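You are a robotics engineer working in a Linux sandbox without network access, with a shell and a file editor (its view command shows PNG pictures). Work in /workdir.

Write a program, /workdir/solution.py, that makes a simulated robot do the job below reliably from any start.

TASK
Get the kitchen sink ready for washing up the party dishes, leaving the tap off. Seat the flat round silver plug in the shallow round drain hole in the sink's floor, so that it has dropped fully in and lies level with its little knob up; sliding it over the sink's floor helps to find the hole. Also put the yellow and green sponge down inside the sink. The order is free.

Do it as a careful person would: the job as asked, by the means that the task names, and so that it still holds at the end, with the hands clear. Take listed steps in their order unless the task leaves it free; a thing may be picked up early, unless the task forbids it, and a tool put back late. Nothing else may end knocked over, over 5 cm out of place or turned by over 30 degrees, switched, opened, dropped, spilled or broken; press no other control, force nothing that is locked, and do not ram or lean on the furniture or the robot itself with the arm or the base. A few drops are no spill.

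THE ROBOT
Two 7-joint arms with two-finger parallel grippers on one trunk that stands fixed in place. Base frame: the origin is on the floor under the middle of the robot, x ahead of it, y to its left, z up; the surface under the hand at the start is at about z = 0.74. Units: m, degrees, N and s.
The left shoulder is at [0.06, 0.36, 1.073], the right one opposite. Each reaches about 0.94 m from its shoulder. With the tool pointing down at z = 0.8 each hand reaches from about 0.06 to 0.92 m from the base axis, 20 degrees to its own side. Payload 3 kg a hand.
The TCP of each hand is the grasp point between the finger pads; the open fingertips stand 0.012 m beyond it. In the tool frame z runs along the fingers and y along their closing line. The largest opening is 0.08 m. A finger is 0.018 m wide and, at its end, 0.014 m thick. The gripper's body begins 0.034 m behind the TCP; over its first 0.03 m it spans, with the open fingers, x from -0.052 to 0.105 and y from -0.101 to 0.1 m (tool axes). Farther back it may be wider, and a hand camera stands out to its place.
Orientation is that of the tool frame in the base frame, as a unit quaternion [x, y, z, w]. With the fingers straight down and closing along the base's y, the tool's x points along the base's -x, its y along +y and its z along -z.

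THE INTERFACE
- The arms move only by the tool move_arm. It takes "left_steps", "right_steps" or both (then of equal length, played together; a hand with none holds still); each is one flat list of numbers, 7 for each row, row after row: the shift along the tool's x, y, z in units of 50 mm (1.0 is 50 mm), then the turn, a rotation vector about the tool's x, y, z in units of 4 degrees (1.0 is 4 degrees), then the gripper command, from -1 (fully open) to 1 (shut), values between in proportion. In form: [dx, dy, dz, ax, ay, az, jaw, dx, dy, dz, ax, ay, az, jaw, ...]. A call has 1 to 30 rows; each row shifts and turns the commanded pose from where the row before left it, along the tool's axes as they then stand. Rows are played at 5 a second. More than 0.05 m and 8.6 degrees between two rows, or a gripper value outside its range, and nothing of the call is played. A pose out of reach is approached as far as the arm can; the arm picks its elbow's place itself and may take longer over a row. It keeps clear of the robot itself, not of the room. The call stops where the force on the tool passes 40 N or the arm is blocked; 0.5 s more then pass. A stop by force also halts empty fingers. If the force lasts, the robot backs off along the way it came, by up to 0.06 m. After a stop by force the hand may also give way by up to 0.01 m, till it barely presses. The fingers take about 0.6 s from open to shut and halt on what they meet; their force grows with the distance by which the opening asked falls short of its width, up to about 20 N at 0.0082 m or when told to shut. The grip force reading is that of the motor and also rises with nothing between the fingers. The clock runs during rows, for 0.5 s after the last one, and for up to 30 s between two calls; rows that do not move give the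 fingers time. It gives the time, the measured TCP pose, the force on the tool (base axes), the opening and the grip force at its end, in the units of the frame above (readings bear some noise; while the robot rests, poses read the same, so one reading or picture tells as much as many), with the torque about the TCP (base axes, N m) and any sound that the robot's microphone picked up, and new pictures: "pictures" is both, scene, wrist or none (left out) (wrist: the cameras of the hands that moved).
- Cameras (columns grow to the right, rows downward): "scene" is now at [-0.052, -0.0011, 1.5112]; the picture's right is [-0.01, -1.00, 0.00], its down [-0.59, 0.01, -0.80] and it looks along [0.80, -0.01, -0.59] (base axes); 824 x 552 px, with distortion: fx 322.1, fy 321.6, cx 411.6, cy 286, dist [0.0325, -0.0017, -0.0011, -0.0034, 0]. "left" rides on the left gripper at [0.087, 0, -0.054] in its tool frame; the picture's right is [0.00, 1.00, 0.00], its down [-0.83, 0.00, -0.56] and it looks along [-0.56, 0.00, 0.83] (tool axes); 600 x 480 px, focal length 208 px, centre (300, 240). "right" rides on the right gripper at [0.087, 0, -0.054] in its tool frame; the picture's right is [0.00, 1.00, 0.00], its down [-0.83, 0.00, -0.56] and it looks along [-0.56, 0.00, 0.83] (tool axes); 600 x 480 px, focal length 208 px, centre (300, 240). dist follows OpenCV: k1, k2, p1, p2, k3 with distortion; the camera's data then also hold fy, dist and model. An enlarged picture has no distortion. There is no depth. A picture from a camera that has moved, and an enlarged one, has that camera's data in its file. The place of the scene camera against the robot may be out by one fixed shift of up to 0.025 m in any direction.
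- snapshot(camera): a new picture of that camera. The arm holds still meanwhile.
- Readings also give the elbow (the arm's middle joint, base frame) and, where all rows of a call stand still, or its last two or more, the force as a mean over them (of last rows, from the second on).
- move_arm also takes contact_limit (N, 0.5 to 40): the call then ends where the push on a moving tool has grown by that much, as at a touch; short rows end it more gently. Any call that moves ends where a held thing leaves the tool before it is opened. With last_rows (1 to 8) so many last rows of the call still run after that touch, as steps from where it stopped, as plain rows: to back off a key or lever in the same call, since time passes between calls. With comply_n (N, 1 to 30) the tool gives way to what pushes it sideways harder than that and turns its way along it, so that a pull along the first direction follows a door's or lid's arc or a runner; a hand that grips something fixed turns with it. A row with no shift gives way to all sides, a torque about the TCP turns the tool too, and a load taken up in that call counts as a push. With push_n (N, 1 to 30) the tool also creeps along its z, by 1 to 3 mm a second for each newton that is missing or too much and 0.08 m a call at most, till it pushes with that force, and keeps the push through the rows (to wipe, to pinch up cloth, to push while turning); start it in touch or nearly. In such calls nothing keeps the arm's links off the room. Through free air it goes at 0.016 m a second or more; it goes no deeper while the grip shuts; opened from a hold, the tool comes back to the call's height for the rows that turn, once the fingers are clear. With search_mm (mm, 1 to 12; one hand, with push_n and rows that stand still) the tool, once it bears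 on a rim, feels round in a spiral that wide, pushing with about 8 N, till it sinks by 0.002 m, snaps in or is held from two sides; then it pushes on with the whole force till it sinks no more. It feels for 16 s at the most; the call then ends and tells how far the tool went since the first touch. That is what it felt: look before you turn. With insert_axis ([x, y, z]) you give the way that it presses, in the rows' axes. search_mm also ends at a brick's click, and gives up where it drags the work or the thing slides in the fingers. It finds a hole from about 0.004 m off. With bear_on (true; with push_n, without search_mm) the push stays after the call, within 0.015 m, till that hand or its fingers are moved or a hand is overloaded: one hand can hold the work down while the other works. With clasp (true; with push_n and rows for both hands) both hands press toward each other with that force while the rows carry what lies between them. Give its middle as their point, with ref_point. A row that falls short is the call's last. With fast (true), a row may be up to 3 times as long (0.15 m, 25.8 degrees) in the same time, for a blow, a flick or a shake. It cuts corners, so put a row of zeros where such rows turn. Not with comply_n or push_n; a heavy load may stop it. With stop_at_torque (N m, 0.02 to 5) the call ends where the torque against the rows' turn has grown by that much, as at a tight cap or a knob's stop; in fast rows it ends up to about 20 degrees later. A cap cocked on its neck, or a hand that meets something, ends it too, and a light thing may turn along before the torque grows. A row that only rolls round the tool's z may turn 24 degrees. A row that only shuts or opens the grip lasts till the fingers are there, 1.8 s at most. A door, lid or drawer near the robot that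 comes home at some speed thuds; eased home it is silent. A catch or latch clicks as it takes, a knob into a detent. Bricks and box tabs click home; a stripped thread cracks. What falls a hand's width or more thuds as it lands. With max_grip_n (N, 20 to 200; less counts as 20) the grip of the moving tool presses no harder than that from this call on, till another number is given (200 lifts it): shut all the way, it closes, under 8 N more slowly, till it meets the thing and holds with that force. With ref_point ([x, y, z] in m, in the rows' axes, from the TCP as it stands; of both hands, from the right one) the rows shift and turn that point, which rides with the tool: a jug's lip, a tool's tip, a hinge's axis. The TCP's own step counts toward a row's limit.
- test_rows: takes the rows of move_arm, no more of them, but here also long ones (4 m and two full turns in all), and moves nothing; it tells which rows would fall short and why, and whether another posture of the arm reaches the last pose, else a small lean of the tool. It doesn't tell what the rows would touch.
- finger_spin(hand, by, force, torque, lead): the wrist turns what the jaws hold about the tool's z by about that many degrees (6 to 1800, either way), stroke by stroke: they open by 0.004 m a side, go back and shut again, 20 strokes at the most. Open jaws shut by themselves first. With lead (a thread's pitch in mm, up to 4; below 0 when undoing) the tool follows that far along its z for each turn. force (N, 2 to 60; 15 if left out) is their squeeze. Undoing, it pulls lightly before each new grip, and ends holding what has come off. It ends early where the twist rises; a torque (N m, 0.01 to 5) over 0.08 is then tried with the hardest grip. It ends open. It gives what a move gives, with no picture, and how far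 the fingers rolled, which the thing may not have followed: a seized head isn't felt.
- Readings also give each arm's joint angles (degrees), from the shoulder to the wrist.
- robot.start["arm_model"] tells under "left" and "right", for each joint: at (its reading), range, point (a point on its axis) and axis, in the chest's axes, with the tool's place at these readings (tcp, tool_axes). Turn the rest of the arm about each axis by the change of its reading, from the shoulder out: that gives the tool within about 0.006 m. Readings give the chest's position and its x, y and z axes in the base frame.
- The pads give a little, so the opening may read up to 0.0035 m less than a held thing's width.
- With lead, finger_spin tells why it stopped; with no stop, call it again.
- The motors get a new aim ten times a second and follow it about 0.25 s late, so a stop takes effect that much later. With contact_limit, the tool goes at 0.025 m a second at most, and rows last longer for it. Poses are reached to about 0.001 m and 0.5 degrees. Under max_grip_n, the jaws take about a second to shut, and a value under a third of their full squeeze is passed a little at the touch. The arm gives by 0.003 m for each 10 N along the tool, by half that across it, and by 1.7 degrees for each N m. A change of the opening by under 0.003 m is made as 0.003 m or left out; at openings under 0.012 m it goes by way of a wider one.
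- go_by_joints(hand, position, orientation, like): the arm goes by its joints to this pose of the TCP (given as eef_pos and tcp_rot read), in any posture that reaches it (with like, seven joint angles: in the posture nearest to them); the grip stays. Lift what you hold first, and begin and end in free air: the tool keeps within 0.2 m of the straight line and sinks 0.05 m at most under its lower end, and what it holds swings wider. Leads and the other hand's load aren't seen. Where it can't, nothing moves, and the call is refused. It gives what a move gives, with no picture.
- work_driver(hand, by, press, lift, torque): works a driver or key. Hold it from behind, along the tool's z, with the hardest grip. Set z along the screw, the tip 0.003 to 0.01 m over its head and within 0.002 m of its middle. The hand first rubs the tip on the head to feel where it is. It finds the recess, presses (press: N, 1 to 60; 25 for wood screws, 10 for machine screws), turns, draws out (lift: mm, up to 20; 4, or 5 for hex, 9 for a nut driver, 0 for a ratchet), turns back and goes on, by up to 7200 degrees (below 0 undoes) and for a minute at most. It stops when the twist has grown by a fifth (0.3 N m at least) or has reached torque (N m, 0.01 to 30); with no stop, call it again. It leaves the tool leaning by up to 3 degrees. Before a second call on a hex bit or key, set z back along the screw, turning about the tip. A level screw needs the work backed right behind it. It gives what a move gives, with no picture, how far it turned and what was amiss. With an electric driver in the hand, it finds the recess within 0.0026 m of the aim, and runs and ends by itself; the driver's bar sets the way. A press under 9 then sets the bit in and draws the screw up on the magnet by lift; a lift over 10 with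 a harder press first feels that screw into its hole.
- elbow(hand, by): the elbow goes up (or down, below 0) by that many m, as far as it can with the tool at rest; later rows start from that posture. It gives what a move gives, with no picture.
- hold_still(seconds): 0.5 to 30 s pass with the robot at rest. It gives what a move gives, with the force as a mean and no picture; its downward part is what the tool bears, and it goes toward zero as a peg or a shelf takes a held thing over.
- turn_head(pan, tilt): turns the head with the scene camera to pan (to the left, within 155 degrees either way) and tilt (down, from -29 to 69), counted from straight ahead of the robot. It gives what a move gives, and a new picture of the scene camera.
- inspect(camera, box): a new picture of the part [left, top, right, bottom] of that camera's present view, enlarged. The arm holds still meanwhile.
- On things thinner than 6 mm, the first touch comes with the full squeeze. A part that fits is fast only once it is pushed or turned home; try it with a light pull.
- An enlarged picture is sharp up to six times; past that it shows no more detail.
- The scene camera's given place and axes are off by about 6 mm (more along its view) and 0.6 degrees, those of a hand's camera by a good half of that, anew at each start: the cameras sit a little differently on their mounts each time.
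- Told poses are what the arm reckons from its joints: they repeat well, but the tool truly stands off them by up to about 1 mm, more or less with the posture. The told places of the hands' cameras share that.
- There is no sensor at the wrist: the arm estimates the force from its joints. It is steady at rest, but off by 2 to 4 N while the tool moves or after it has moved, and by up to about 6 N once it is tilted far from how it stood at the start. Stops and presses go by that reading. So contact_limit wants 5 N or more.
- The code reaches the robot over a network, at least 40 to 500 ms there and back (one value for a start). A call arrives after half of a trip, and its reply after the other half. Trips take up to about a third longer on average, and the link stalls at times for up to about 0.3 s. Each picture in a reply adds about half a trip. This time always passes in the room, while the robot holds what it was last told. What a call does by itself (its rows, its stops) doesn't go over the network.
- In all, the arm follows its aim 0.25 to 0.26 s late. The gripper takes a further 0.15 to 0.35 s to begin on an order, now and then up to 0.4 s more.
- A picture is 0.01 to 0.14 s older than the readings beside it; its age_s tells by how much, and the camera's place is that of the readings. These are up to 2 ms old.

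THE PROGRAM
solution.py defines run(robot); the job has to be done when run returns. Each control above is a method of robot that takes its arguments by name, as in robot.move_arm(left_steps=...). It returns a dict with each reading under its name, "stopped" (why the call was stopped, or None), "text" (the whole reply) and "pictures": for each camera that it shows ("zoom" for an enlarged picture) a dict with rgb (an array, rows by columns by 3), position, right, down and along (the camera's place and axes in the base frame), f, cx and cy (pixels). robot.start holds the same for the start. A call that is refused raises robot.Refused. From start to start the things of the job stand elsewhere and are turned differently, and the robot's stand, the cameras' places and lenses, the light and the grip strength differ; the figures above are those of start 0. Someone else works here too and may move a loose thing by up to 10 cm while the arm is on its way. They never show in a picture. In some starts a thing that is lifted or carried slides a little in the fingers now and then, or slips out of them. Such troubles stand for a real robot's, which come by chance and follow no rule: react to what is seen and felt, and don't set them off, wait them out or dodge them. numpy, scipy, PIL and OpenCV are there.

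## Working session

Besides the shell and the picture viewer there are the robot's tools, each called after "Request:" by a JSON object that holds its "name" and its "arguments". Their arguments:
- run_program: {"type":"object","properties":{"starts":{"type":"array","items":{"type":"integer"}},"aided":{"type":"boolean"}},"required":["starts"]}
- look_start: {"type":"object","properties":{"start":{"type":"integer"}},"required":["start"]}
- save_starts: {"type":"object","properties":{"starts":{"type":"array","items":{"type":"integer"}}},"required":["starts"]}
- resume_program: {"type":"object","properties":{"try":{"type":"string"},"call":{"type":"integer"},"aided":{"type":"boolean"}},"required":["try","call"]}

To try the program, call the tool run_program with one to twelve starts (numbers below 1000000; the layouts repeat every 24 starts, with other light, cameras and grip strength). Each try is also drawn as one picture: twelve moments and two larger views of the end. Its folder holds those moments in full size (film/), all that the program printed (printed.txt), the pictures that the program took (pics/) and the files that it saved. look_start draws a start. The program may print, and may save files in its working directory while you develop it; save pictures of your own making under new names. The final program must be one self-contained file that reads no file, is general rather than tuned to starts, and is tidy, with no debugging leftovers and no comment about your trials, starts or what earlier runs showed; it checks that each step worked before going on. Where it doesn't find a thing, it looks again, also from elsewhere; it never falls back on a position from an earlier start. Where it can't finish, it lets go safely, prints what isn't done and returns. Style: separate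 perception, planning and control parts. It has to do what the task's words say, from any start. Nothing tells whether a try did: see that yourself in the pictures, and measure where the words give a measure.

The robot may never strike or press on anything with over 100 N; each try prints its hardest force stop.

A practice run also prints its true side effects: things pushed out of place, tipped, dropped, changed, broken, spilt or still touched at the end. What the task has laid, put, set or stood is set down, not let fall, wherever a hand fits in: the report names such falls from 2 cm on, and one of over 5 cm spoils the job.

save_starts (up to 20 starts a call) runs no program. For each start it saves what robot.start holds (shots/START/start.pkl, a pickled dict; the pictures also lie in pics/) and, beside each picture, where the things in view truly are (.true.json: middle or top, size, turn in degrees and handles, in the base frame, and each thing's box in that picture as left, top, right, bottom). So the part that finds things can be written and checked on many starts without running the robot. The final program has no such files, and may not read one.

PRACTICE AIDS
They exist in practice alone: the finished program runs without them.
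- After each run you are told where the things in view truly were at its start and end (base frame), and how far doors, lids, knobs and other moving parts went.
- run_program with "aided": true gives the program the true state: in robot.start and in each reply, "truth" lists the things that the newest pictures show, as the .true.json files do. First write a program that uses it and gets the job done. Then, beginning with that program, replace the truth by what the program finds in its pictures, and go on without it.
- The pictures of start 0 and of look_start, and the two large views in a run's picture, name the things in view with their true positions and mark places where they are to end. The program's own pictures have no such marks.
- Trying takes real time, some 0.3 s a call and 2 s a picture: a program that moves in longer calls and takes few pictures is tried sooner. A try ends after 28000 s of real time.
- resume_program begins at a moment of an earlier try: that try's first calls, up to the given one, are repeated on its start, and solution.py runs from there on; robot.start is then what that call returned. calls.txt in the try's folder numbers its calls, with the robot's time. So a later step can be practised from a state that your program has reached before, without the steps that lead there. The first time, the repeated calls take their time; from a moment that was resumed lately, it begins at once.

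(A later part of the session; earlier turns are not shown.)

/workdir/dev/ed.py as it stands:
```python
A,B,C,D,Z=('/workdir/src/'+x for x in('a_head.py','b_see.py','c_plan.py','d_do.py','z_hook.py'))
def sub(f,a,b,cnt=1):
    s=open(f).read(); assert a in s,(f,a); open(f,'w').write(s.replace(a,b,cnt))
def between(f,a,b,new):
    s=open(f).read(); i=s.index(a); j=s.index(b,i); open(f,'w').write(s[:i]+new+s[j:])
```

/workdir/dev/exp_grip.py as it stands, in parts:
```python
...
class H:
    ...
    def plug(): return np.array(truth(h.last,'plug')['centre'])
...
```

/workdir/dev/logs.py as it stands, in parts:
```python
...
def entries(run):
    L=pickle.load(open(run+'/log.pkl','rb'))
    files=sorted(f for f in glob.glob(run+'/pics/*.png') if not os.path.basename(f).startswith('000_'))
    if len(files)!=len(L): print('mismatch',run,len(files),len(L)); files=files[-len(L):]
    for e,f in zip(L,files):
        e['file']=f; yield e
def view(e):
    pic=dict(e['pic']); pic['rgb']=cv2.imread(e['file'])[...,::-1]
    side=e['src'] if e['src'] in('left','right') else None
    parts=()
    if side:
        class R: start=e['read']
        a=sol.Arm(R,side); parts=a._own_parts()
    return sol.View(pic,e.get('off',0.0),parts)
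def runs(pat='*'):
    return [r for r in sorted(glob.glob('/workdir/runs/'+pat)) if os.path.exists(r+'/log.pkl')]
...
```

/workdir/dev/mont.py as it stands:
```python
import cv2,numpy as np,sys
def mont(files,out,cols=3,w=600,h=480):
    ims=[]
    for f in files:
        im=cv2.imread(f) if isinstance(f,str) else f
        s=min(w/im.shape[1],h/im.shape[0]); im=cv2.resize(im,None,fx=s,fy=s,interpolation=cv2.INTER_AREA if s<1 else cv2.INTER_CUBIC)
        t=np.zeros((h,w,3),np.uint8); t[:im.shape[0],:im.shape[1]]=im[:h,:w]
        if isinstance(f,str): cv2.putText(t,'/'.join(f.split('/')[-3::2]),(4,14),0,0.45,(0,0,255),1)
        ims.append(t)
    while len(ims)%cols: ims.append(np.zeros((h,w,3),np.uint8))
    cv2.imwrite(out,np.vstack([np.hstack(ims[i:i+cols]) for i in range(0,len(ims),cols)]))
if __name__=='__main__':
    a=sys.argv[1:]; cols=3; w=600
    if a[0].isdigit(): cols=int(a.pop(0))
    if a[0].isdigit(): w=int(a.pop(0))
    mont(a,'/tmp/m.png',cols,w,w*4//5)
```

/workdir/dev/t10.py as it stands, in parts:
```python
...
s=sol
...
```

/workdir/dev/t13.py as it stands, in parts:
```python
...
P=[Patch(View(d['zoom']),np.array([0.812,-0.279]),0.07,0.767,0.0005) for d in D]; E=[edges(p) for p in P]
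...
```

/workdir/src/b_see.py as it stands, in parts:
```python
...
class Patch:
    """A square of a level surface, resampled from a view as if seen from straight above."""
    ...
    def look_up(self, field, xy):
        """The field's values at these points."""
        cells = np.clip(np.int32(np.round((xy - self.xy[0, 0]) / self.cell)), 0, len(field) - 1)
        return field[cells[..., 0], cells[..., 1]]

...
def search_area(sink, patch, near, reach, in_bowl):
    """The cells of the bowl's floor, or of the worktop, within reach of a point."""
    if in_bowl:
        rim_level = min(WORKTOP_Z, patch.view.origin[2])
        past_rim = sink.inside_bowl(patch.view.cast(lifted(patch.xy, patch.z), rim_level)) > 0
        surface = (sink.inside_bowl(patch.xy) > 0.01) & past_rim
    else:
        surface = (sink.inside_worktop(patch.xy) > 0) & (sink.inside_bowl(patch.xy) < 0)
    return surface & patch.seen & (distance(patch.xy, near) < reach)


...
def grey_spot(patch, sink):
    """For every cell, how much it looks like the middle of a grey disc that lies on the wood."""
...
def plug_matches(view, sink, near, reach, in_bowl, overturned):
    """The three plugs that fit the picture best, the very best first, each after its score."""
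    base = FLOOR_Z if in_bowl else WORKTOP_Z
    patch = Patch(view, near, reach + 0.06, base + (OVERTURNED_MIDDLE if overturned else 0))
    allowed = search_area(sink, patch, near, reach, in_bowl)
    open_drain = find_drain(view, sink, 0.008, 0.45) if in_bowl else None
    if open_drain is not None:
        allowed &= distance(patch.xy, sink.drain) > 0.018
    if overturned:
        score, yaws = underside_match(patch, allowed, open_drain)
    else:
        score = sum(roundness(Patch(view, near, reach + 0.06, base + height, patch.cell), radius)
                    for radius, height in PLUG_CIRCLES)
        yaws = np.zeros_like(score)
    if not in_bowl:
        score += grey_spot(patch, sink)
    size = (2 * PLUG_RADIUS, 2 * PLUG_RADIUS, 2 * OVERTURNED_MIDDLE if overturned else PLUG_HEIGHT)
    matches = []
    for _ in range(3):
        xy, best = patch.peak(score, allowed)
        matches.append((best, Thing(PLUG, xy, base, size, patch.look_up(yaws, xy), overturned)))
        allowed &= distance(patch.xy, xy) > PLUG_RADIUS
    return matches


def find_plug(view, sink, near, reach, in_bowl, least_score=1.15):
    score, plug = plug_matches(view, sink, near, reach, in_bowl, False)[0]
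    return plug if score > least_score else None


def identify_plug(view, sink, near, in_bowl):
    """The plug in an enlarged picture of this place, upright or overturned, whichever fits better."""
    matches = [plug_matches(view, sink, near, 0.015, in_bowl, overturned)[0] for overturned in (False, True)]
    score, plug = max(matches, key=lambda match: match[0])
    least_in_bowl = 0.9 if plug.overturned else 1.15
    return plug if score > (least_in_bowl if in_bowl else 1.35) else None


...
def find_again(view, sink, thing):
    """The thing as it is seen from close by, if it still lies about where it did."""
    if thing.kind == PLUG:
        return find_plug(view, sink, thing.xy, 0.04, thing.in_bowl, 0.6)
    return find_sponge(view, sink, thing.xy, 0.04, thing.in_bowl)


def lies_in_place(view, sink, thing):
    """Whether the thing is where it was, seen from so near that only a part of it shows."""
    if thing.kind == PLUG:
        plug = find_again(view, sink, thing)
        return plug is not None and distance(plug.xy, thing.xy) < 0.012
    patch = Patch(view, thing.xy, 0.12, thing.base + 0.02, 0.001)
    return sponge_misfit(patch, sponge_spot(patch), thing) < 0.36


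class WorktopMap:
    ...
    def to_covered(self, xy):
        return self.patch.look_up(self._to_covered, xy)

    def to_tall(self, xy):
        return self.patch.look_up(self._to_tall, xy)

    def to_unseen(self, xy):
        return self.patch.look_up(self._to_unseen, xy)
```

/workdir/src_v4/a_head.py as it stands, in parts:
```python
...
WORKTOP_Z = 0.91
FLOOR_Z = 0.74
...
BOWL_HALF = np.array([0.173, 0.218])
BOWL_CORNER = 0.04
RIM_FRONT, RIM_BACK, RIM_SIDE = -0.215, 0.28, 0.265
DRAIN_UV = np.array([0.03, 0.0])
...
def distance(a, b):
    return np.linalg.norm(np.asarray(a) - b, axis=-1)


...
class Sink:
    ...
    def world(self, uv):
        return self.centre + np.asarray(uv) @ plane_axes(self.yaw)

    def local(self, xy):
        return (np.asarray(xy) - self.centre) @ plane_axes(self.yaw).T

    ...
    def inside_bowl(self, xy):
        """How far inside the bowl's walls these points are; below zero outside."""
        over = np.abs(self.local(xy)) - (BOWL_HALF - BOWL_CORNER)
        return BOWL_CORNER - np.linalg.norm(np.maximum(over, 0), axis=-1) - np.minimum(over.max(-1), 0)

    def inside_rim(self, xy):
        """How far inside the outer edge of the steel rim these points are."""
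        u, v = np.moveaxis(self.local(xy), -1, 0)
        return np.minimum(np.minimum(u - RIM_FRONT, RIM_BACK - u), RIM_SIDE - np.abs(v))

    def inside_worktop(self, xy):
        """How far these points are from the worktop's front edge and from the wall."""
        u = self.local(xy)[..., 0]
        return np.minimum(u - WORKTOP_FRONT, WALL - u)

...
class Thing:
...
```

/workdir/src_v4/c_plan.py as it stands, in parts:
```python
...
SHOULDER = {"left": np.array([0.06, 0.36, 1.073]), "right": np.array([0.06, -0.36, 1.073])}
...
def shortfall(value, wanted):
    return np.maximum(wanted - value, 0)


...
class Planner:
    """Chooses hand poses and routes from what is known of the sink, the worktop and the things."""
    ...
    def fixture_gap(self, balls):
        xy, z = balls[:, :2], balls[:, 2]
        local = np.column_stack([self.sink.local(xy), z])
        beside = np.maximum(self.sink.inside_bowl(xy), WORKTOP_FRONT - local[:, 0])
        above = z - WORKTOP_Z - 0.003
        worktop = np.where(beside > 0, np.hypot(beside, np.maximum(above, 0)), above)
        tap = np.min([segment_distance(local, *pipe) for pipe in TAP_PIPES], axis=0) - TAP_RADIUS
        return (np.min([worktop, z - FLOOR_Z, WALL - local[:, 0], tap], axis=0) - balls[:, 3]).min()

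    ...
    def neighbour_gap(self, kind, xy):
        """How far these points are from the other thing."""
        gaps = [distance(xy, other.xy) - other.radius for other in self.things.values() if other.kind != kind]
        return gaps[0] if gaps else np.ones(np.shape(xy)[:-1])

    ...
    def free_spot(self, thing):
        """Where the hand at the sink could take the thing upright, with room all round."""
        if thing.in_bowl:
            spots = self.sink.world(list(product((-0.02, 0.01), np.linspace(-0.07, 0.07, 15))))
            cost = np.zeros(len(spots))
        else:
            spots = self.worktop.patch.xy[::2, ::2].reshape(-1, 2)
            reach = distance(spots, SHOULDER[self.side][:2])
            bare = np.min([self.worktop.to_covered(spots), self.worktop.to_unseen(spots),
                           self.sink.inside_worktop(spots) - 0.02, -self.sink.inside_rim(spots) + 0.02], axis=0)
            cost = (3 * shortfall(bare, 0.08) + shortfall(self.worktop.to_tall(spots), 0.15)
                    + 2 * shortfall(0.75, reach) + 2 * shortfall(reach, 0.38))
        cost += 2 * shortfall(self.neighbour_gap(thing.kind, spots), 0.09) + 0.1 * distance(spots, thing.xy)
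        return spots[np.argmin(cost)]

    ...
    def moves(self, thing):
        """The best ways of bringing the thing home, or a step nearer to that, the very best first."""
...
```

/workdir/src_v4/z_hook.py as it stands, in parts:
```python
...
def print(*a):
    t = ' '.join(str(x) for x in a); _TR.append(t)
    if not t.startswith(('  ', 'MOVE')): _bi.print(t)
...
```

```bash
cd /workdir && cat > dev/t19.py <<'EOF'
import sys,time; sys.path.insert(0,'/workdir/dev')
from logs import *; s=sol
from mont import mont
from multiprocessing import Pool
def one(r):
    out=[]
    for e in entries(r):
        if e['cam']!='zoom': continue
        t=e['truth'].get('plug')
        for c in e['calls']:
            if c[0]!='find_plug' or c[5]: continue
            sink=s.Sink(c[1],c[2]); v=view(e); near=c[3]
            U=s.plug_matches(v,sink,near,0.015,False,False)[0]; O=s.plug_matches(v,sink,near,0.015,False,True)[0]
            p=s.Patch(v,near,0.075,s.WORKTOP_Z); g=p.look_up(s.grey_spot(p,sink),U[1].xy)
            p=s.Patch(v,near,0.075,s.WORKTOP_Z+s.OVERTURNED_MIDDLE); go=p.look_up(s.grey_spot(p,sink),O[1].xy)
            dist=9 if t is None else np.linalg.norm(near-t['centre'][:2])
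            out.append((e['file'],dist,U[0],g,O[0],go, t and t['centre'][2]>0.925))
    return out
if __name__=='__main__':
    R=sum(Pool(2).map(one,runs('029*')),[])
    pickle.dump(R,open('/tmp/t19.pkl','wb'))
    S=[r for r in R if r[1]<0.02 and r[6]]
    for r in S: print('    ',r[0][14:],'dist %.3f U %.2f g %.2f O %.2f g %.2f'%r[1:6])
    F=[r for r in R if r[1]>0.04]
    print('false',len(F))
    for r in sorted(F,key=lambda r:r[3]-r[2])[:8]: print('    ',r[0][14:],'dist %.3f U %.2f g %.2f O %.2f g %.2f'%r[1:6])
    print()
    for r in sorted(F,key=lambda r:r[5]-r[4])[:8]: print('    ',r[0][14:],'dist %.3f U %.2f g %.2f O %.2f g %.2f'%r[1:6])
    print()
    for r in sorted(F,key=lambda r:-max(r[2],r[4]))[:5]: print('    ',r[0][14:],'dist %.3f U %.2f g %.2f O %.2f g %.2f'%r[1:6])
    mont([r[0] for r in S[::max(1,len(S)//6)][:6]]+[r[0] for r in sorted(F,key=lambda r:r[3]-r[2])[:3]]+[r[0] for r in sorted(F,key=lambda r:r[5]-r[4])[:3]],'/tmp/m.png',4,320,260)
EOF
python3 dev/t19.py
```

```text
     029_start1/pics/097_zoom.png dist 0.004 U 1.00 g 0.14 O 0.40 g 0.00
     029_start1/pics/113_zoom.png dist 0.002 U 1.35 g 0.18 O 1.05 g 0.22
     029_start1/pics/439_zoom.png dist 0.004 U 0.77 g 0.00 O 0.40 g -0.05
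     029_start1/pics/443_zoom.png dist 0.002 U 1.23 g 0.03 O 0.86 g 0.06
     029_start1/pics/444_zoom.png dist 0.008 U 1.21 g 0.03 O 0.85 g 0.07
     029_start2/pics/103_zoom.png dist 0.006 U 0.98 g 0.04 O 0.40 g 0.00
     029_start2/pics/116_zoom.png dist 0.003 U 1.32 g -0.01 O 0.73 g -0.01
     029_start2/pics/117_zoom.png dist 0.009 U 1.33 g -0.01 O 0.73 g -0.01
     029_start3/pics/147_zoom.png dist 0.002 U 1.10 g -0.02 O 0.43 g 0.00
     029_start3/pics/161_zoom.png dist 0.001 U 1.19 g -0.05 O 0.78 g -0.03
     029_start3/pics/162_zoom.png dist 0.010 U 1.20 g -0.05 O 0.81 g -0.03
     029_start4/pics/195_zoom.png dist 0.008 U 1.02 g 0.15 O 0.69 g 0.18
     029_start4/pics/197_zoom.png dist 0.014 U 0.59 g 0.17 O 0.73 g 0.19
     029_start8/pics/247_zoom.png dist 0.004 U 0.79 g -0.16 O 0.43 g -0.05
     029_start8/pics/251_zoom.png dist 0.004 U 1.37 g -0.07 O 0.63 g -0.19
     029_start8/pics/264_zoom.png dist 0.004 U 1.35 g -0.07 O 0.60 g -0.18
     029_start8/pics/265_zoom.png dist 0.008 U 1.36 g -0.07 O 0.61 g -0.18
     029_start8/pics/276_zoom.png dist 0.005 U 1.34 g -0.07 O 0.63 g -0.19
     029_start8/pics/280_zoom.png dist 0.005 U 0.81 g -0.16 O 0.40 g -0.05
false 81
     029_start4/pics/185_zoom.png dist 0.787 U 1.06 g 0.47 O 0.43 g -0.05
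     029_start4/pics/189_zoom.png dist 0.864 U 0.30 g -0.22 O 0.45 g 0.00
     029_start4/pics/205_zoom.png dist 1.137 U 0.75 g 0.26 O 0.58 g 0.25
     029_start2/pics/133_zoom.png dist 0.408 U 0.66 g 0.18 O 0.44 g 0.05
     029_start4/pics/217_zoom.png dist 0.326 U 0.53 g 0.10 O -inf g -0.04
     029_start4/pics/196_zoom.png dist 0.330 U 0.47 g 0.05 O 0.51 g 0.15
     029_start8/pics/260_zoom.png dist 0.336 U 0.39 g -0.01 O 0.23 g 0.00
     029_start1/pics/104_zoom.png dist 0.818 U 0.88 g 0.49 O 0.48 g 0.22

     029_start2/pics/135_zoom.png dist 0.441 U 0.81 g 0.46 O 1.05 g 0.43
     029_start3/pics/172_zoom.png dist 0.443 U 0.73 g 0.45 O 0.98 g 0.39
     029_start3/pics/169_zoom.png dist 0.446 U 0.74 g 0.45 O 0.99 g 0.40
     029_start4/pics/216_zoom.png dist 0.490 U 0.77 g 0.40 O 1.00 g 0.42
     029_start4/pics/219_zoom.png dist 0.485 U 0.77 g 0.40 O 0.99 g 0.42
     029_start2/pics/132_zoom.png dist 0.444 U 0.81 g 0.46 O 1.01 g 0.47
     029_start8/pics/308_zoom.png dist 0.880 U 0.81 g 0.42 O 0.61 g 0.07
     029_start8/pics/296_zoom.png dist 0.443 U 0.76 g 0.49 O 0.94 g 0.45

     029_start4/pics/185_zoom.png dist 0.787 U 1.06 g 0.47 O 0.43 g -0.05
     029_start1/pics/106_zoom.png dist 0.747 U 0.87 g 0.58 O 1.05 g 0.56
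     029_start2/pics/135_zoom.png dist 0.441 U 0.81 g 0.46 O 1.05 g 0.43
     029_start3/pics/154_zoom.png dist 0.730 U 0.85 g 0.57 O 1.04 g 0.55
     029_start1/pics/103_zoom.png dist 0.755 U 0.87 g 0.58 O 1.04 g 0.56
```

View /tmp/m.png

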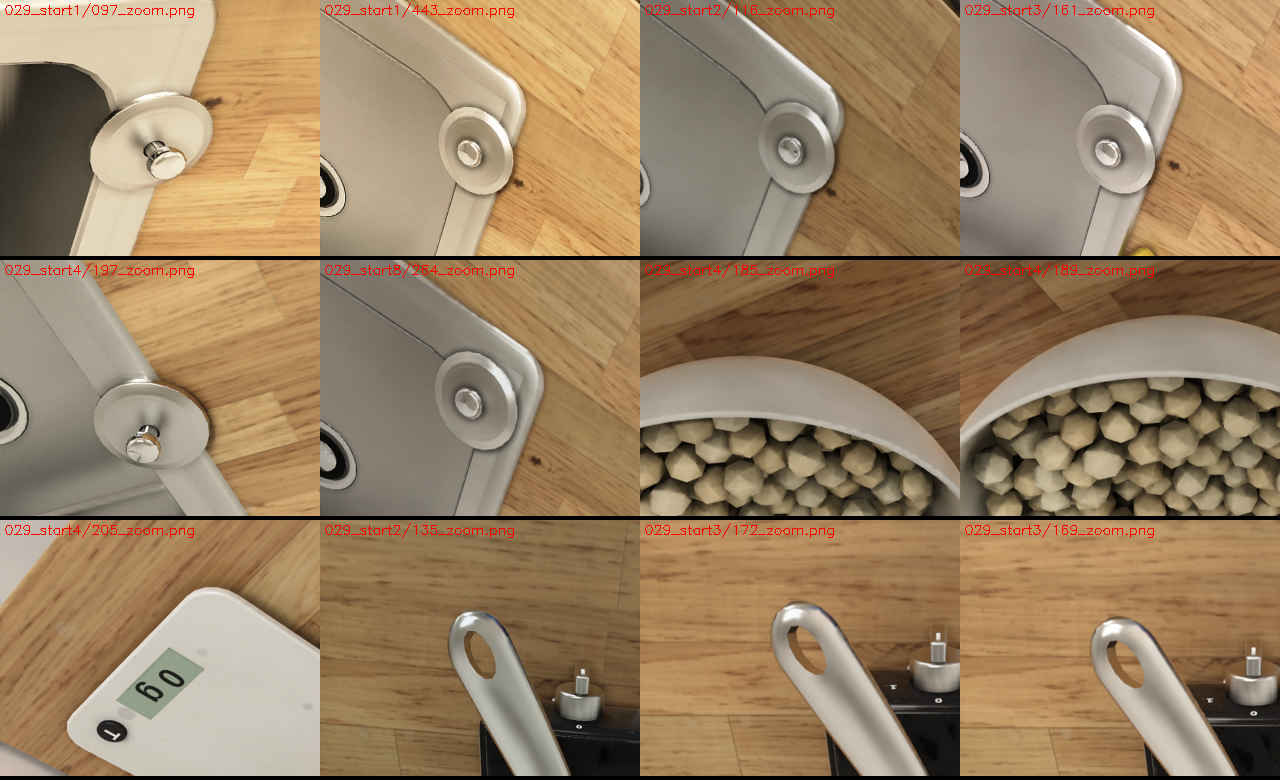

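```bash
cd /workdir && awk '/^DROP 1/{f=1} f' runs/029_start8/trace.txt | grep -v 'see.*sponge' | grep -v "zoom top None" | cut -c1-170 | sed -n 1,48p; echo; awk '/^DROP 0/{f=1} /^DROP 1/{f=0} f' runs/029_start1/trace.txt | grep -v '^  #'| grep -v 'see.*sponge' | grep -v "zoom top None" | cut -c1-170
```

```text
DROP 1 call 191 landed ([-0.166, 0.228], 0.926, 1)
  #192 t344.7 r rows 2  -> [0.7626, -0.3899, 1.0001] w 0.0798 F [0.3, -0.4, 2.7] E [0.29, -0.39, 1.3] 
    see drain [ 0.8235 -0.3891] err [0.5 0.9]
    see #195 plug zoom bowl None true [0.623, -0.164, 0.926] tilt 1 top None
  #196 t354.1 r rows 30  -> [0.7632, -0.3907, 0.9996] w 0.0798 F [-0.2, -2.0, 1.7] E [0.29, -0.44, 1.29] 
  #197 t355.2 r rows 2  -> [0.7632, -0.3903, 1.0001] w 0.0798 F [-0.8, -1.8, 3.0] E [0.29, -0.44, 1.29] 
    see drain [ 0.8235 -0.3886] err [0.5 1.4]
  #200 t364.3 r rows 30  -> [0.7637, -0.3897, 1.0002] w 0.0798 F [-1.0, 0.4, 2.7] E [0.29, -0.39, 1.3] 
  #201 t365.4 r rows 2  -> [0.7637, -0.3897, 1.0001] w 0.0798 F [-0.6, -0.2, 2.5] E [0.29, -0.38, 1.3] 
    see drain [ 0.8235 -0.3891] err [0.5 0.9]
    see #204 plug zoom bowl None true [0.623, -0.164, 0.926] tilt 1 top None
  #205 t374.8 r rows 30  -> [0.7634, -0.3899, 0.9997] w 0.0798 F [-0.7, -1.7, 2.9] E [0.29, -0.44, 1.29] 
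  #206 t375.9 r rows 2  -> [0.7634, -0.3897, 0.9997] w 0.0798 F [-0.7, -2.3, 1.8] E [0.29, -0.44, 1.29] 
    see drain [ 0.8235 -0.3886] err [0.5 1.4]
  #209 t384.9 r rows 30  -> [0.5534, -0.3876, 1.1993] w 0.0798 F [-0.7, -2.0, 1.0] E [0.08, -0.32, 1.4] 
  #210 t387.3 r rows 8  -> [0.4922, -0.3869, 1.1995] w 0.0798 F [-0.6, -0.9, 2.7] E [0.03, -0.27, 1.38] 
  #213 t392.9 r rows 13  -> [0.6379, -0.0109, 1.201] w 0.0798 F [-1.4, -0.8, 2.1] E [0.28, -0.31, 1.31] 
  #214 t394.0 r rows 2  -> [0.6373, -0.0128, 1.1999] w 0.0798 F [-0.9, -0.3, 1.9] E [0.28, -0.31, 1.31] 
    see #216 plug zoom top (array([ 0.6223, -0.1668]), False, np.float64(0.0)) err [-0.7, -2.8] true [0.623, -0.164, 0.926] tilt 1 top None
MOVE plug right carry [ 0.622 -0.167  0.93 ] y19 p0 -> [ 0.823 -0.389  0.76 ] y16 p0 gaps 0.047 0.050
  #218 t397.6 r rows 5  -> [0.6215, -0.1675, 1.1994] w 0.0798 F [-0.7, -1.2, 1.7] E [0.18, -0.36, 1.38] 
  #219 t406.9 r rows 22 12 -> [0.6215, -0.167, 0.9888] w 0.0798 F [-0.9, -0.4, 0.0] E [0.23, -0.38, 1.35] 
    see #220 plug top r0.040 None true [0.623, -0.164, 0.926] tilt 1 top None
  #221 t409.2 r rows 6  -> [0.6217, -0.1668, 1.0289] w 0.0798 F [-2.3, 0.8, 0.8] E [0.21, -0.38, 1.36] 
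Trying the plug again: it is no longer where it was seen.
  #222 t411.5 r rows 8  -> [0.5458, -0.1934, 1.2] w 0.0798 F [-0.4, -1.0, 3.1] E [0.07, -0.28, 1.39] 
  #225 t416.6 r rows 7  -> [0.638, -0.0124, 1.1996] w 0.0798 F [-0.7, -2.2, -0.2] E [0.28, -0.31, 1.31] 
    see #228 plug zoom top (array([ 0.622 , -0.1669]), False, np.float64(0.0)) err [-1.0, -2.9] true [0.623, -0.164, 0.926] tilt 1 top None
MOVE plug right carry [ 0.622 -0.167  0.93 ] y-26 p0 -> [ 0.823 -0.389  0.76 ] y-29 p0 gaps 0.047 0.050
  #230 t424.3 r rows 11  -> [0.6216, -0.1678, 1.1993] w 0.0798 F [-1.3, -1.3, 1.2] E [0.18, -0.35, 1.38] 
  #231 t433.6 r rows 22 12 -> [0.6208, -0.167, 0.9891] w 0.0798 F [-0.2, -1.7, 2.4] E [0.23, -0.38, 1.35] 
    see #232 plug top r0.040 None true [0.623, -0.164, 0.926] tilt 1 top None
  #233 t435.9 r rows 6  -> [0.6214, -0.1667, 1.029] w 0.0798 F [-0.7, -0.7, 1.3] E [0.21, -0.37, 1.36] 
Trying the plug again: it is no longer where it was seen.
  #234 t439.4 r rows 14  -> [0.5455, -0.193, 1.1995] w 0.0798 F [-1.6, -0.5, 2.3] E [0.08, -0.29, 1.39] 
  #236 t443.7 r rows 7  -> [0.6377, -0.0123, 1.1994] w 0.0798 F [-1.4, -1.1, -0.5] E [0.27, -0.31, 1.32] 
  #239 t449.2 r rows 13  -> [0.4919, -0.3884, 1.1984] w 0.0798 F [0.7, -1.0, 2.3] E [0.03, -0.27, 1.38] 
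  #240 t450.4 r rows 2  -> [0.4944, -0.3873, 1.2003] w 0.0798 F [1.2, -1.4, 1.6] E [0.03, -0.27, 1.38] 
  #243 t456.3 r rows 15  -> [0.764, -0.39, 1.0001] w 0.0798 F [-0.3, -0.3, 2.1] E [0.29, -0.45, 1.28] 
    see drain [ 0.824  -0.3891] err [1.  0.9]
    see #246 plug zoom bowl None true [0.623, -0.164, 0.926] tilt 1 top None
  #247 t465.8 r rows 30  -> [0.7645, -0.3898, 1.0015] w 0.0798 F [-0.9, 1.0, 1.4] E [0.3, -0.51, 1.24] 
  #248 t466.9 r rows 2  -> [0.7645, -0.3903, 1.0012] w 0.0798 F [-1.4, -0.3, 0.2] E [0.3, -0.51, 1.24] 
    see drain [ 0.823  -0.3886] err [-0.   1.4]
  #251 t475.9 r rows 30  -> [0.4524, -0.4124, 1.2535] w 0.0798 F [-1.2, -1.4, 0.0] E [-0.01, -0.51, 1.36] 
  #252 t478.2 r rows 8  -> [0.3604, -0.4201, 1.2693] w 0.0798 F [0.1, -2.2, 1.7] E [-0.07, -0.55, 1.31] 
  #254 t486.4 l rows 9  -> [0.6214, 0.3581, 1.1995] w 0.0795 F [-1.3, 0.6, -1.1] E [0.14, 0.36, 1.39] 
  #255 t487.5 l rows 2  -> [0.6202, 0.3598, 1.2007] w 0.0795 F [-1.1, -0.3, -0.2] E [0.14, 0.36, 1.39] 

DROP 0 call 55 landed ([-0.137, 0.25], 0.926, 0)
    see drain [ 0.8227 -0.3912] err [-0.3 -1.2]
    see #59 plug zoom bowl None true [0.661, -0.138, 0.926] tilt 0 top None
    see drain [ 0.8227 -0.3912] err [-0.3 -1.2]
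    see drain [ 0.8227 -0.3912] err [-0.3 -1.2]
    see #68 plug zoom bowl None true [0.661, -0.138, 0.926] tilt 0 top None
    see drain [ 0.8227 -0.3912] err [-0.3 -1.2]
    see #73 plug zoom bowl None true [0.661, -0.138, 0.926] tilt 0 top None
    see #91 plug zoom top (array([ 0.6636, -0.138 ]), False, np.float64(0.0)) err [2.6, -0.0] true [0.661, -0.138, 0.926] tilt 0 top None
MOVE plug right carry [ 0.664 -0.138  0.93 ] y5 p0 -> [ 0.823 -0.391  0.76 ] y-1 p0 gaps 0.047 0.050
    see #95 plug top r0.040 [ 0.6621 -0.138 ] err [1.1, 0.0] true [0.661, -0.138, 0.926] tilt 0 top None
    see #99 plug top r0.040 [ 0.6612 -0.1378] err [0.2, 0.2] true [0.661, -0.138, 0.926] tilt 0 top None
    in place plug True err [1.1, 0.0] true [0.661, -0.138, 0.926] tilt 0 top None
Trying the plug again: it slipped out of the fingers.
    see drain [ 0.8227 -0.3912] err [-0.3 -1.2]
    see #112 plug zoom bowl (array([ 0.7192, -0.2334]), False, np.float64(0.0)) err [1.2, -4.4] true [0.718, -0.229, 0.753] tilt 0 top None
MOVE plug right carry [ 0.719 -0.233  0.762] y116 p20 -> [ 0.774 -0.32   0.762] y116 p20 gaps 0.011 0.022
    see #116 plug bowl r0.040 [ 0.7193 -0.2326] err [1.3, -3.6] true [0.718, -0.229, 0.753] tilt 0 top None
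    see #119 plug bowl r0.040 [ 0.7238 -0.2442] err [5.8, -15.2] true [0.718, -0.229, 0.753] tilt 0 top None
    in place plug False err [1.3, -3.6] true [0.718, -0.229, 0.753] tilt 0 top None
Trying the plug again: it is no longer between the fingers.
    see drain [ 0.8227 -0.3912] err [-0.3 -1.2]
    see #125 plug zoom bowl (array([ 0.7195, -0.2333]), False, np.float64(0.0)) err [1.5, -4.3] true [0.718, -0.229, 0.753] tilt 0 top None
MOVE plug right carry [ 0.719 -0.233  0.762] y116 p20 -> [ 0.774 -0.32   0.762] y116 p20 gaps 0.012 0.022
    see #129 plug bowl r0.040 [ 0.7195 -0.2333] err [1.5, -4.3] true [0.718, -0.229, 0.753] tilt 0 top None
    see #132 plug bowl r0.040 [ 0.7215 -0.2409] err [3.5, -11.9] true [0.718, -0.229, 0.753] tilt 0 top None
    in place plug True err [1.5, -4.3] true [0.718, -0.229, 0.753] tilt 0 top None
    see drain [ 0.8227 -0.3912] err [-0.3 -1.2]
    see #147 plug zoom bowl (array([ 0.7727, -0.3197]), False, np.float64(0.0)) err [-0.3, -2.7] true [0.773, -0.317, 0.753] tilt 0 top None
MOVE plug right carry [ 0.773 -0.32   0.76 ] y-12 p0 -> [ 0.823 -0.391  0.76 ] y-16 p0 gaps 0.029 0.050
    see #150 plug bowl r0.040 [ 0.7714 -0.3178] err [-1.6, -0.8] true [0.773, -0.317, 0.753] tilt 0 top None
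    see #153 plug bowl r0.040 [ 0.7679 -0.3163] err [-5.1, 0.7] true [0.773, -0.317, 0.753] tilt 0 top None
    in place plug True err [-1.6, -0.8] true [0.773, -0.317, 0.753] tilt 0 top None
Trying the plug again: it slipped out of the fingers.
    see drain None err None
    see #166 plug zoom bowl (array([ 0.7966, -0.3534]), False, np.float64(0.0)) err [-0.4, -2.4] true [0.797, -0.351, 0.753] tilt 0 top None
MOVE plug right carry [ 0.797 -0.353  0.76 ] y1 p0 -> [ 0.823 -0.391  0.76 ] y-1 p0 gaps 0.049 0.050
    see #169 plug bowl r0.040 [ 0.7954 -0.3516] err [-1.6, -0.6] true [0.797, -0.351, 0.753] tilt 0 top None
    see #172 plug bowl r0.040 [ 0.792  -0.3509] err [-5.0, 0.1] true [0.797, -0.351, 0.753] tilt 0 top None
    in place plug True err [-1.6, -0.6] true [0.797, -0.351, 0.753] tilt 0 top None
    see drain None err None
    see #188 plug zoom bowl (array([ 0.8247, -0.3922]), False, np.float64(0.0)) err [-1.3, -1.2] true [0.826, -0.391, 0.753] tilt 0 top None
=> home ([0.033, 0.0], 0.753, 0) took 204 s
MOVE plug right slide [ 0.825 -0.392  0.76 ] y-1 p0 -> [ 0.823 -0.391  0.76 ] y-1 p0 gaps 0.050 0.050
    see #191 plug bowl r0.040 [ 0.8256 -0.3905] err [-0.4, 0.5] true [0.826, -0.391, 0.753] tilt 0 top None
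    see #194 plug bowl r0.040 [ 0.8136 -0.3901] err [-12.4, 0.9] true [0.826, -0.391, 0.753] tilt 0 top None
    in place plug False err [-0.4, 0.5] true [0.826, -0.391, 0.753] tilt 0 top None
drop it is no longer between the fingers
```

```bash
cd /workdir && cat > dev/t20.py <<'EOF'
import sys,time; sys.path.insert(0,'/workdir/dev')
from logs import *; s=sol
from mont import mont
from multiprocessing import Pool
def one(r):
    out=[]
    for e in entries(r):
        if e['cam']=='zoom': continue
        t=e['truth'].get('plug')
        cs=[c for c in e['calls'] if c[0]=='find_plug' and abs(c[4]-0.04)<1e-6]
        if not cs: continue
        c=cs[0]; close=any(k[0]=='place' for k in e['calls'])
        sink=s.Sink(c[1],c[2]); v=view(e); near=c[3]
        a=s.plug_matches(v,sink,near,0.04,c[5],False)[0]; b=s.plug_matches(v,sink,near,0.007,c[5],False)[0]
        dist=9 if t is None else np.linalg.norm(near-t['centre'][:2])
        err=9 if t is None else np.linalg.norm(a[1].xy-t['centre'][:2])
        out.append((e['file'],close,c[5],dist,a[0],err,b[0], t and t['centre'][2]))
    return out
if __name__=='__main__':
    R=sum(Pool(2).map(one,runs('029*')+runs('019*')+runs('021*')+runs('014*')+runs('023*')),[])
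    pickle.dump(R,open('/tmp/t20.pkl','wb'))
    q=[0,2,10,50,90,100]
    for close in (False,True):
        for bowl in (False,True):
            S=[r for r in R if r[1]==close and r[2]==bowl and r[3]<0.008]
            A=np.array([r[4:7] for r in S]); print('close',close,'bowl',bowl,len(S),'best',np.round(np.percentile(A[:,0],q),2),'err',np.round(np.percentile(A[:,1],q)*1000,1),'at place',np.round(np.percentile(A[:,2],q),2))
            for r in sorted(S,key=lambda r:r[6])[:3]: print('     ',r[0][14:],'dist %.3f best %.2f err %.3f at %.2f z %s'%r[3:])
            S=[r for r in R if r[1]==close and r[2]==bowl and r[3]>=0.008]
            print('   moved',len(S))
            for r in sorted(S,key=lambda r:-r[6])[:6]: print('     ',r[0][14:],'dist %.3f best %.2f err %.3f at %.2f z %s'%r[3:])
EOF
python3 dev/t20.py
```

```text
close False bowl False 83 best [0.45 0.95 1.83 2.19 2.41 2.67] err [0.4 0.5 1.  1.9 5.5 7.1] at place [0.46 0.95 1.75 2.16 2.39 2.61]
      029_start8/pics/256_right.png dist 0.003 best 0.45 err 0.005 at 0.46 z 0.926
      029_start8/pics/269_right.png dist 0.003 best 0.49 err 0.001 at 0.50 z 0.926
      029_start1/pics/118_right.png dist 0.003 best 1.21 err 0.001 at 1.20 z 0.926
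   moved 20
      019_start208/pics/024_right.png dist 0.018 best 2.26 err 0.000 at 0.86 z 0.924
      014_start105/pics/047_right.png dist 0.075 best 0.13 err 0.095 at 0.11 z 0.923
      029_start2/pics/024_right.png dist 0.090 best 0.15 err 0.118 at 0.08 z 0.923
      019_start201/pics/054_right.png dist 0.066 best 0.33 err 0.032 at 0.07 z 0.924
      019_start200/pics/026_left.png dist 0.098 best 0.11 err 0.084 at 0.06 z 0.923
      029_start8/pics/030_left.png dist 0.078 best 0.11 err 0.091 at 0.06 z 0.923
close False bowl True 59 best [1.02 1.02 1.24 1.62 1.86 1.99] err [0.2 0.2 0.6 1.7 3.1 4.8] at place [1.02 1.04 1.24 1.63 1.86 1.94]
      029_start1/pics/294_right.png dist 0.003 best 1.02 err 0.004 at 1.02 z 0.753
      029_start5/pics/156_right.png dist 0.004 best 1.02 err 0.003 at 1.03 z 0.753
      029_start0/pics/206_right.png dist 0.001 best 1.04 err 0.002 at 1.06 z 0.753
   moved 0
close True bowl False 77 best [0.87 1.35 1.52 1.86 2.13 2.24] err [0.1 0.2 1.2 2.9 6.9 9.8] at place [0.87 1.35 1.49 1.86 2.13 2.25]
      029_start1/pics/122_right.png dist 0.001 best 0.87 err 0.000 at 0.87 z 0.926
      029_start8/pics/121_right.png dist 0.004 best 1.35 err 0.004 at 1.35 z 0.923
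      029_start4/pics/034_left.png dist 0.004 best 1.35 err 0.007 at 1.36 z 0.923
   moved 5
      021_start219/pics/028_right.png dist 0.077 best 0.27 err 0.058 at 0.08 z 0.923
      019_start207/pics/027_right.png dist 0.073 best 0.12 err 0.100 at -0.00 z 0.923
      019_start208/pics/027_right.png dist 0.045 best 1.11 err 0.007 at -0.02 z 0.923
      014_start100/pics/023_left.png dist 0.062 best 0.46 err 0.073 at -0.02 z 0.923
      021_start212/pics/027_right.png dist 0.054 best 0.70 err 0.015 at -0.05 z 0.923
close True bowl True 63 best [0.67 0.69 0.83 1.05 1.21 1.49] err [ 0.5  0.6  0.9  2.6 12.1 16.3] at place [0.51 0.64 0.83 0.97 1.21 1.49]
      029_start1/pics/145_right.png dist 0.004 best 0.67 err 0.016 at 0.51 z 0.753
      029_start1/pics/160_right.png dist 0.005 best 0.69 err 0.012 at 0.63 z 0.753
      029_start1/pics/364_right.png dist 0.003 best 0.70 err 0.012 at 0.68 z 0.753
   moved 0
```

```bash
cd /workdir && python3 dev/mont.py 2 600 runs/029_start8/pics/256_right.png runs/029_start1/pics/145_right.png; tail -12 runs/029_start7/trace.txt | cut -c1-330
```

```text
DROP 2 call 161 landed ([0.017, -0.064], 0.753, 0)
  #162 t242.8 l rows 2  -> [0.7798, 0.2985, 0.9997] w 0.0794 F [0.7, 0.4, -1.7] E [0.31, 0.35, 1.28] 
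    see drain [0.8229 0.3421] err [0.9 0.1]
    see #165 plug zoom bowl (array([0.8587, 0.2872]), False, np.float64(0.0)) err [-0.3, 0.2] true [0.859, 0.287, 0.753] tilt 0 top None
    see #165 sponge bowl r0.260 None true [0.3, 0.499, 0.926] tilt None top 0.942
Neither hand can get at the plug.
=> FAIL ([0.017, -0.064], 0.753, 0) took 1 s
NOT HOME, stop
  #166 t248.5 l rows 20  -> [0.3595, 0.4195, 1.2685] w 0.0794 F [1.1, 0.0, -2.6] E [-0.1, 0.34, 1.36] 
  #167 t249.5 l rows 2  -> [0.3605, 0.4193, 1.2706] w 0.0794 F [1.6, -0.2, -3.0] E [-0.09, 0.34, 1.36] 
Not done: the plug is not seated in the drain.
Not done: the sponge is not in the sink.
```

View /tmp/m.png

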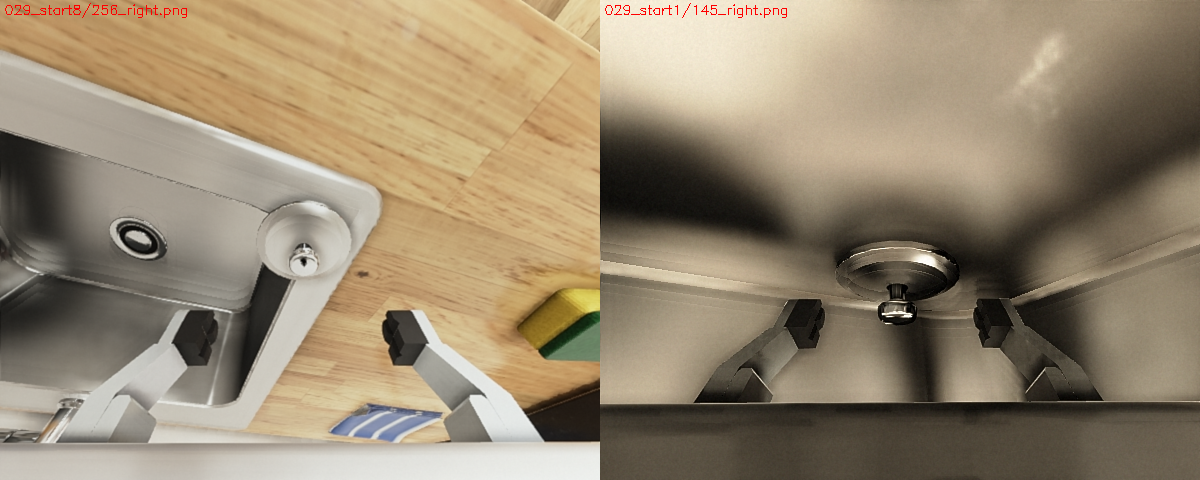

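```bash
cd /workdir && python3 - <<'EOF'
import sys; sys.path.insert(0,'dev')
from ed import *
sub(B,"""    least_in_bowl = 0.9 if plug.overturned else 1.15
    return plug if score > (least_in_bowl if in_bowl else 1.35) else None""",
"""    if in_bowl:
        return plug if score > (0.9 if plug.overturned else 1.15) else None
    return plug if score > (0.8 if sink.on_rim(plug.xy) else 1.35) else None  # on steel its grey does not count""")
sub(B,"""        score += grey_spot(patch, sink)""","""        score += np.maximum(grey_spot(patch, sink), 0)""")
sub(B,"""    base = FLOOR_Z if in_bowl else WORKTOP_Z
    patch = Patch(view, near, reach + 0.06, base + (OVER""","""    base = FLOOR_Z if in_bowl else WORKTOP_Z + RIM_HEIGHT * sink.on_rim(near)
    patch = Patch(view, near, reach + 0.06, base + (OVER""")
sub(B,"thing.in_bowl, 0.6)","thing.in_bowl, 0.4)")
sub(B,"""        plug = find_again(view, sink, thing)
        return plug is not None and distance(plug.xy, thing.xy) < 0.012""","""        return find_plug(view, sink, thing.xy, 0.007, thing.in_bowl, 0.3) is not None""")
sub(A,"RIM_FRONT, RIM_BACK, RIM_SIDE = -0.215, 0.28, 0.265","RIM_FRONT, RIM_BACK, RIM_SIDE, RIM_HEIGHT = -0.215, 0.28, 0.265, 0.003")
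sub(A,"""    def inside_worktop(self, xy):""","""    def on_rim(self, xy):
        \"\"\"Whether a plug here would rest on the rim, beside the bowl or before it.\"\"\"
        return bool(self.inside_rim(xy) > -0.015 and self.inside_bowl(xy) < 0 and self.local(xy)[0] < BOWL_HALF[0])

    def inside_worktop(self, xy):""")
sub(C,"above = z - WORKTOP_Z - 0.003","above = z - WORKTOP_Z - RIM_HEIGHT")
between(C,"        if thing.in_bowl:\n            spots = self.sink.world(list(product((-0.02","        return spots[np.argmin(cost)]",
"""        if thing.in_bowl:
            spots = self.sink.world(list(product((-0.02, 0.01), np.linspace(-0.07, 0.07, 15))))
            cost = np.zeros(len(spots))
        else:
            spots = self.worktop.patch.xy[::2, ::2].reshape(-1, 2)
            bare = np.min([self.worktop.to_covered(spots), self.worktop.to_unseen(spots),
                           self.sink.inside_worktop(spots) - 0.02, -self.sink.inside_rim(spots) + 0.02], axis=0)
            cost = 3 * shortfall(bare, 0.08) + shortfall(self.worktop.to_tall(spots), 0.15)
        reach = distance(spots, SHOULDER[self.side][:2])
        cost += 2 * (shortfall(0.75, reach) + shortfall(reach, 0.38))
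        cost += 2 * shortfall(self.neighbour_gap(thing.kind, spots), 0.09) + 0.1 * distance(spots, thing.xy)
""")
EOF
sed -n '/def free_spot/,/def is_at_drain/p' src/c_plan.py
cat > dev/cover.py <<'EOF'
import sys; sys.path.insert(0,'/workdir/dev')
from logs import *; s=sol
from multiprocessing import Pool
ST={'front':((0.793,-0.34),0),'f29':((0.793,-0.29),0),'45':((0.801,0.32),45)}
def sim(a):
    st,u,v,over,yaw=a
    sink=s.Sink(np.array(ST[st][0]),ST[st][1]); pl=s.Planner(sink); xy=sink.world([u,v])
    if sink.inside_bowl(xy)<(0.025 if over else 0.036): return ' '
    ways=''
    for k in range(6):
        t=s.Thing(s.PLUG,xy,s.FLOOR_Z,(.068,.068,.052 if over else .027),yaw+sink.yaw,over); pl.things={s.PLUG:t}
        m=pl.moves(t)
        if not m: return 'X' if k==0 else 'x'
        m=m[0]; ways+=m.way[0]
        if m.way in(s.SLIDE,s.TURN_OVER) or s.distance(m.goal.xy,sink.drain)<1e-4: return 'D' if 'd' in ways else str(k+1)
        xy=xy+m.goal.xy-m.contact.xy
    return 'L'
if __name__=='__main__':
    US=np.arange(0.135,-0.14,-0.03); VS=np.arange(0.18,-0.19,-0.04)
    cases=[(st,o,y) for st in ('front','45') for o,y in ((False,0),(True,0),(True,90))]
    with Pool(2) as P:
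        out=[np.array(P.map(sim,[(st,u,v,o,y) for u in US for v in VS])).reshape(len(US),-1) for st,o,y in cases]
    print('      ','  '.join(('%s %s %d'%(st,'over' if o else 'up',y)).ljust(19) for st,o,y in cases))
    for i,u in enumerate(US): print('%6.3f'%u,'  '.join(' '.join(o[i]) for o in out))
EOF
time python3 dev/cover.py
```

```text
    def free_spot(self, thing):
        """Where the hand at the sink could take the thing upright, with room all round."""
        if thing.in_bowl:
            spots = self.sink.world(list(product((-0.02, 0.01), np.linspace(-0.07, 0.07, 15))))
            cost = np.zeros(len(spots))
        else:
            spots = self.worktop.patch.xy[::2, ::2].reshape(-1, 2)
            bare = np.min([self.worktop.to_covered(spots), self.worktop.to_unseen(spots),
                           self.sink.inside_worktop(spots) - 0.02, -self.sink.inside_rim(spots) + 0.02], axis=0)
            cost = 3 * shortfall(bare, 0.08) + shortfall(self.worktop.to_tall(spots), 0.15)
        reach = distance(spots, SHOULDER[self.side][:2])
        cost += 2 * (shortfall(0.75, reach) + shortfall(reach, 0.38))
        cost += 2 * shortfall(self.neighbour_gap(thing.kind, spots), 0.09) + 0.1 * distance(spots, thing.xy)
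        return spots[np.argmin(cost)]

    def is_at_drain(self, kind, xy):
       front up 0           front over 0         front over 90        45 up 0              45 over 0            45 over 90         
 0.135 X X D D D D D D X X  X X D D D D D D X X  X X D D D D D D X X  X X D D D D X X X X  X X D D D D X X X X  X X D D D D X X X X
 0.105 X D 2 2 2 2 2 2 D X  X D 3 3 2 2 2 3 D X  X D D D D D D D D X  X D 1 1 2 2 D X X X  X D 1 1 2 2 D X X X  X D D D D D D X X X
 0.075 D 2 2 2 2 2 2 2 2 D  X D 2 2 2 2 2 2 D D  X D D D D D D D D D  D 2 1 1 1 2 3 D X X  X D 1 1 1 2 D D X X  X D D D D D D D X X
 0.045 D 1 1 1 1 1 1 1 1 D  D D 1 1 1 1 1 1 D D  2 1 1 1 1 1 1 1 1 2  D 2 1 1 1 1 2 3 X X  D D 1 1 1 1 2 D X X  D 2 1 1 1 1 2 2 X X
 0.015 D 1 1 1 1 1 1 1 1 D  D D 1 1 1 1 1 1 D D  2 1 1 1 1 1 1 1 1 2  D 2 1 1 1 1 1 2 X X  D D 1 1 1 1 1 D X X  D 2 1 1 1 1 1 2 X X
-0.015 D 1 1 1 1 1 1 1 1 D  D D 1 1 1 1 1 1 D D  2 1 1 1 1 1 1 1 1 2  D 2 1 1 1 1 1 2 D X  X D 1 1 1 1 1 D X X  X 2 1 1 1 1 1 2 X X
-0.045 D 1 1 1 1 1 1 1 1 D  D D 1 1 1 1 1 1 D D  D 1 1 1 1 1 1 1 1 D  D 2 1 1 1 1 1 1 D X  X D 1 1 1 1 1 1 D X  X 2 1 1 1 1 1 1 D X
-0.075 D 2 2 2 2 2 2 2 2 D  X D 1 2 2 2 2 2 D X  X D D D D D D D D X  D 2 1 1 1 1 1 1 D X  X D 1 1 1 1 1 1 D X  X D D D D D D D D X
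-0.105 D 2 2 2 2 2 2 2 2 X  X D 2 2 2 2 2 2 D X  X D D D D D D D D X  D 2 2 2 2 2 2 2 X X  X D 2 1 1 1 1 1 X X  X D D D D D D D X X
-0.135 X D D D D D D D D X  X X 2 2 2 2 2 2 X X  X X D D D D D D X X  X D D D D D D D X X  X X 2 2 2 2 2 D X X  X X D D D D D D X X
real	1m16.456s
user	2m26.480s
sys	0m0.062s
```

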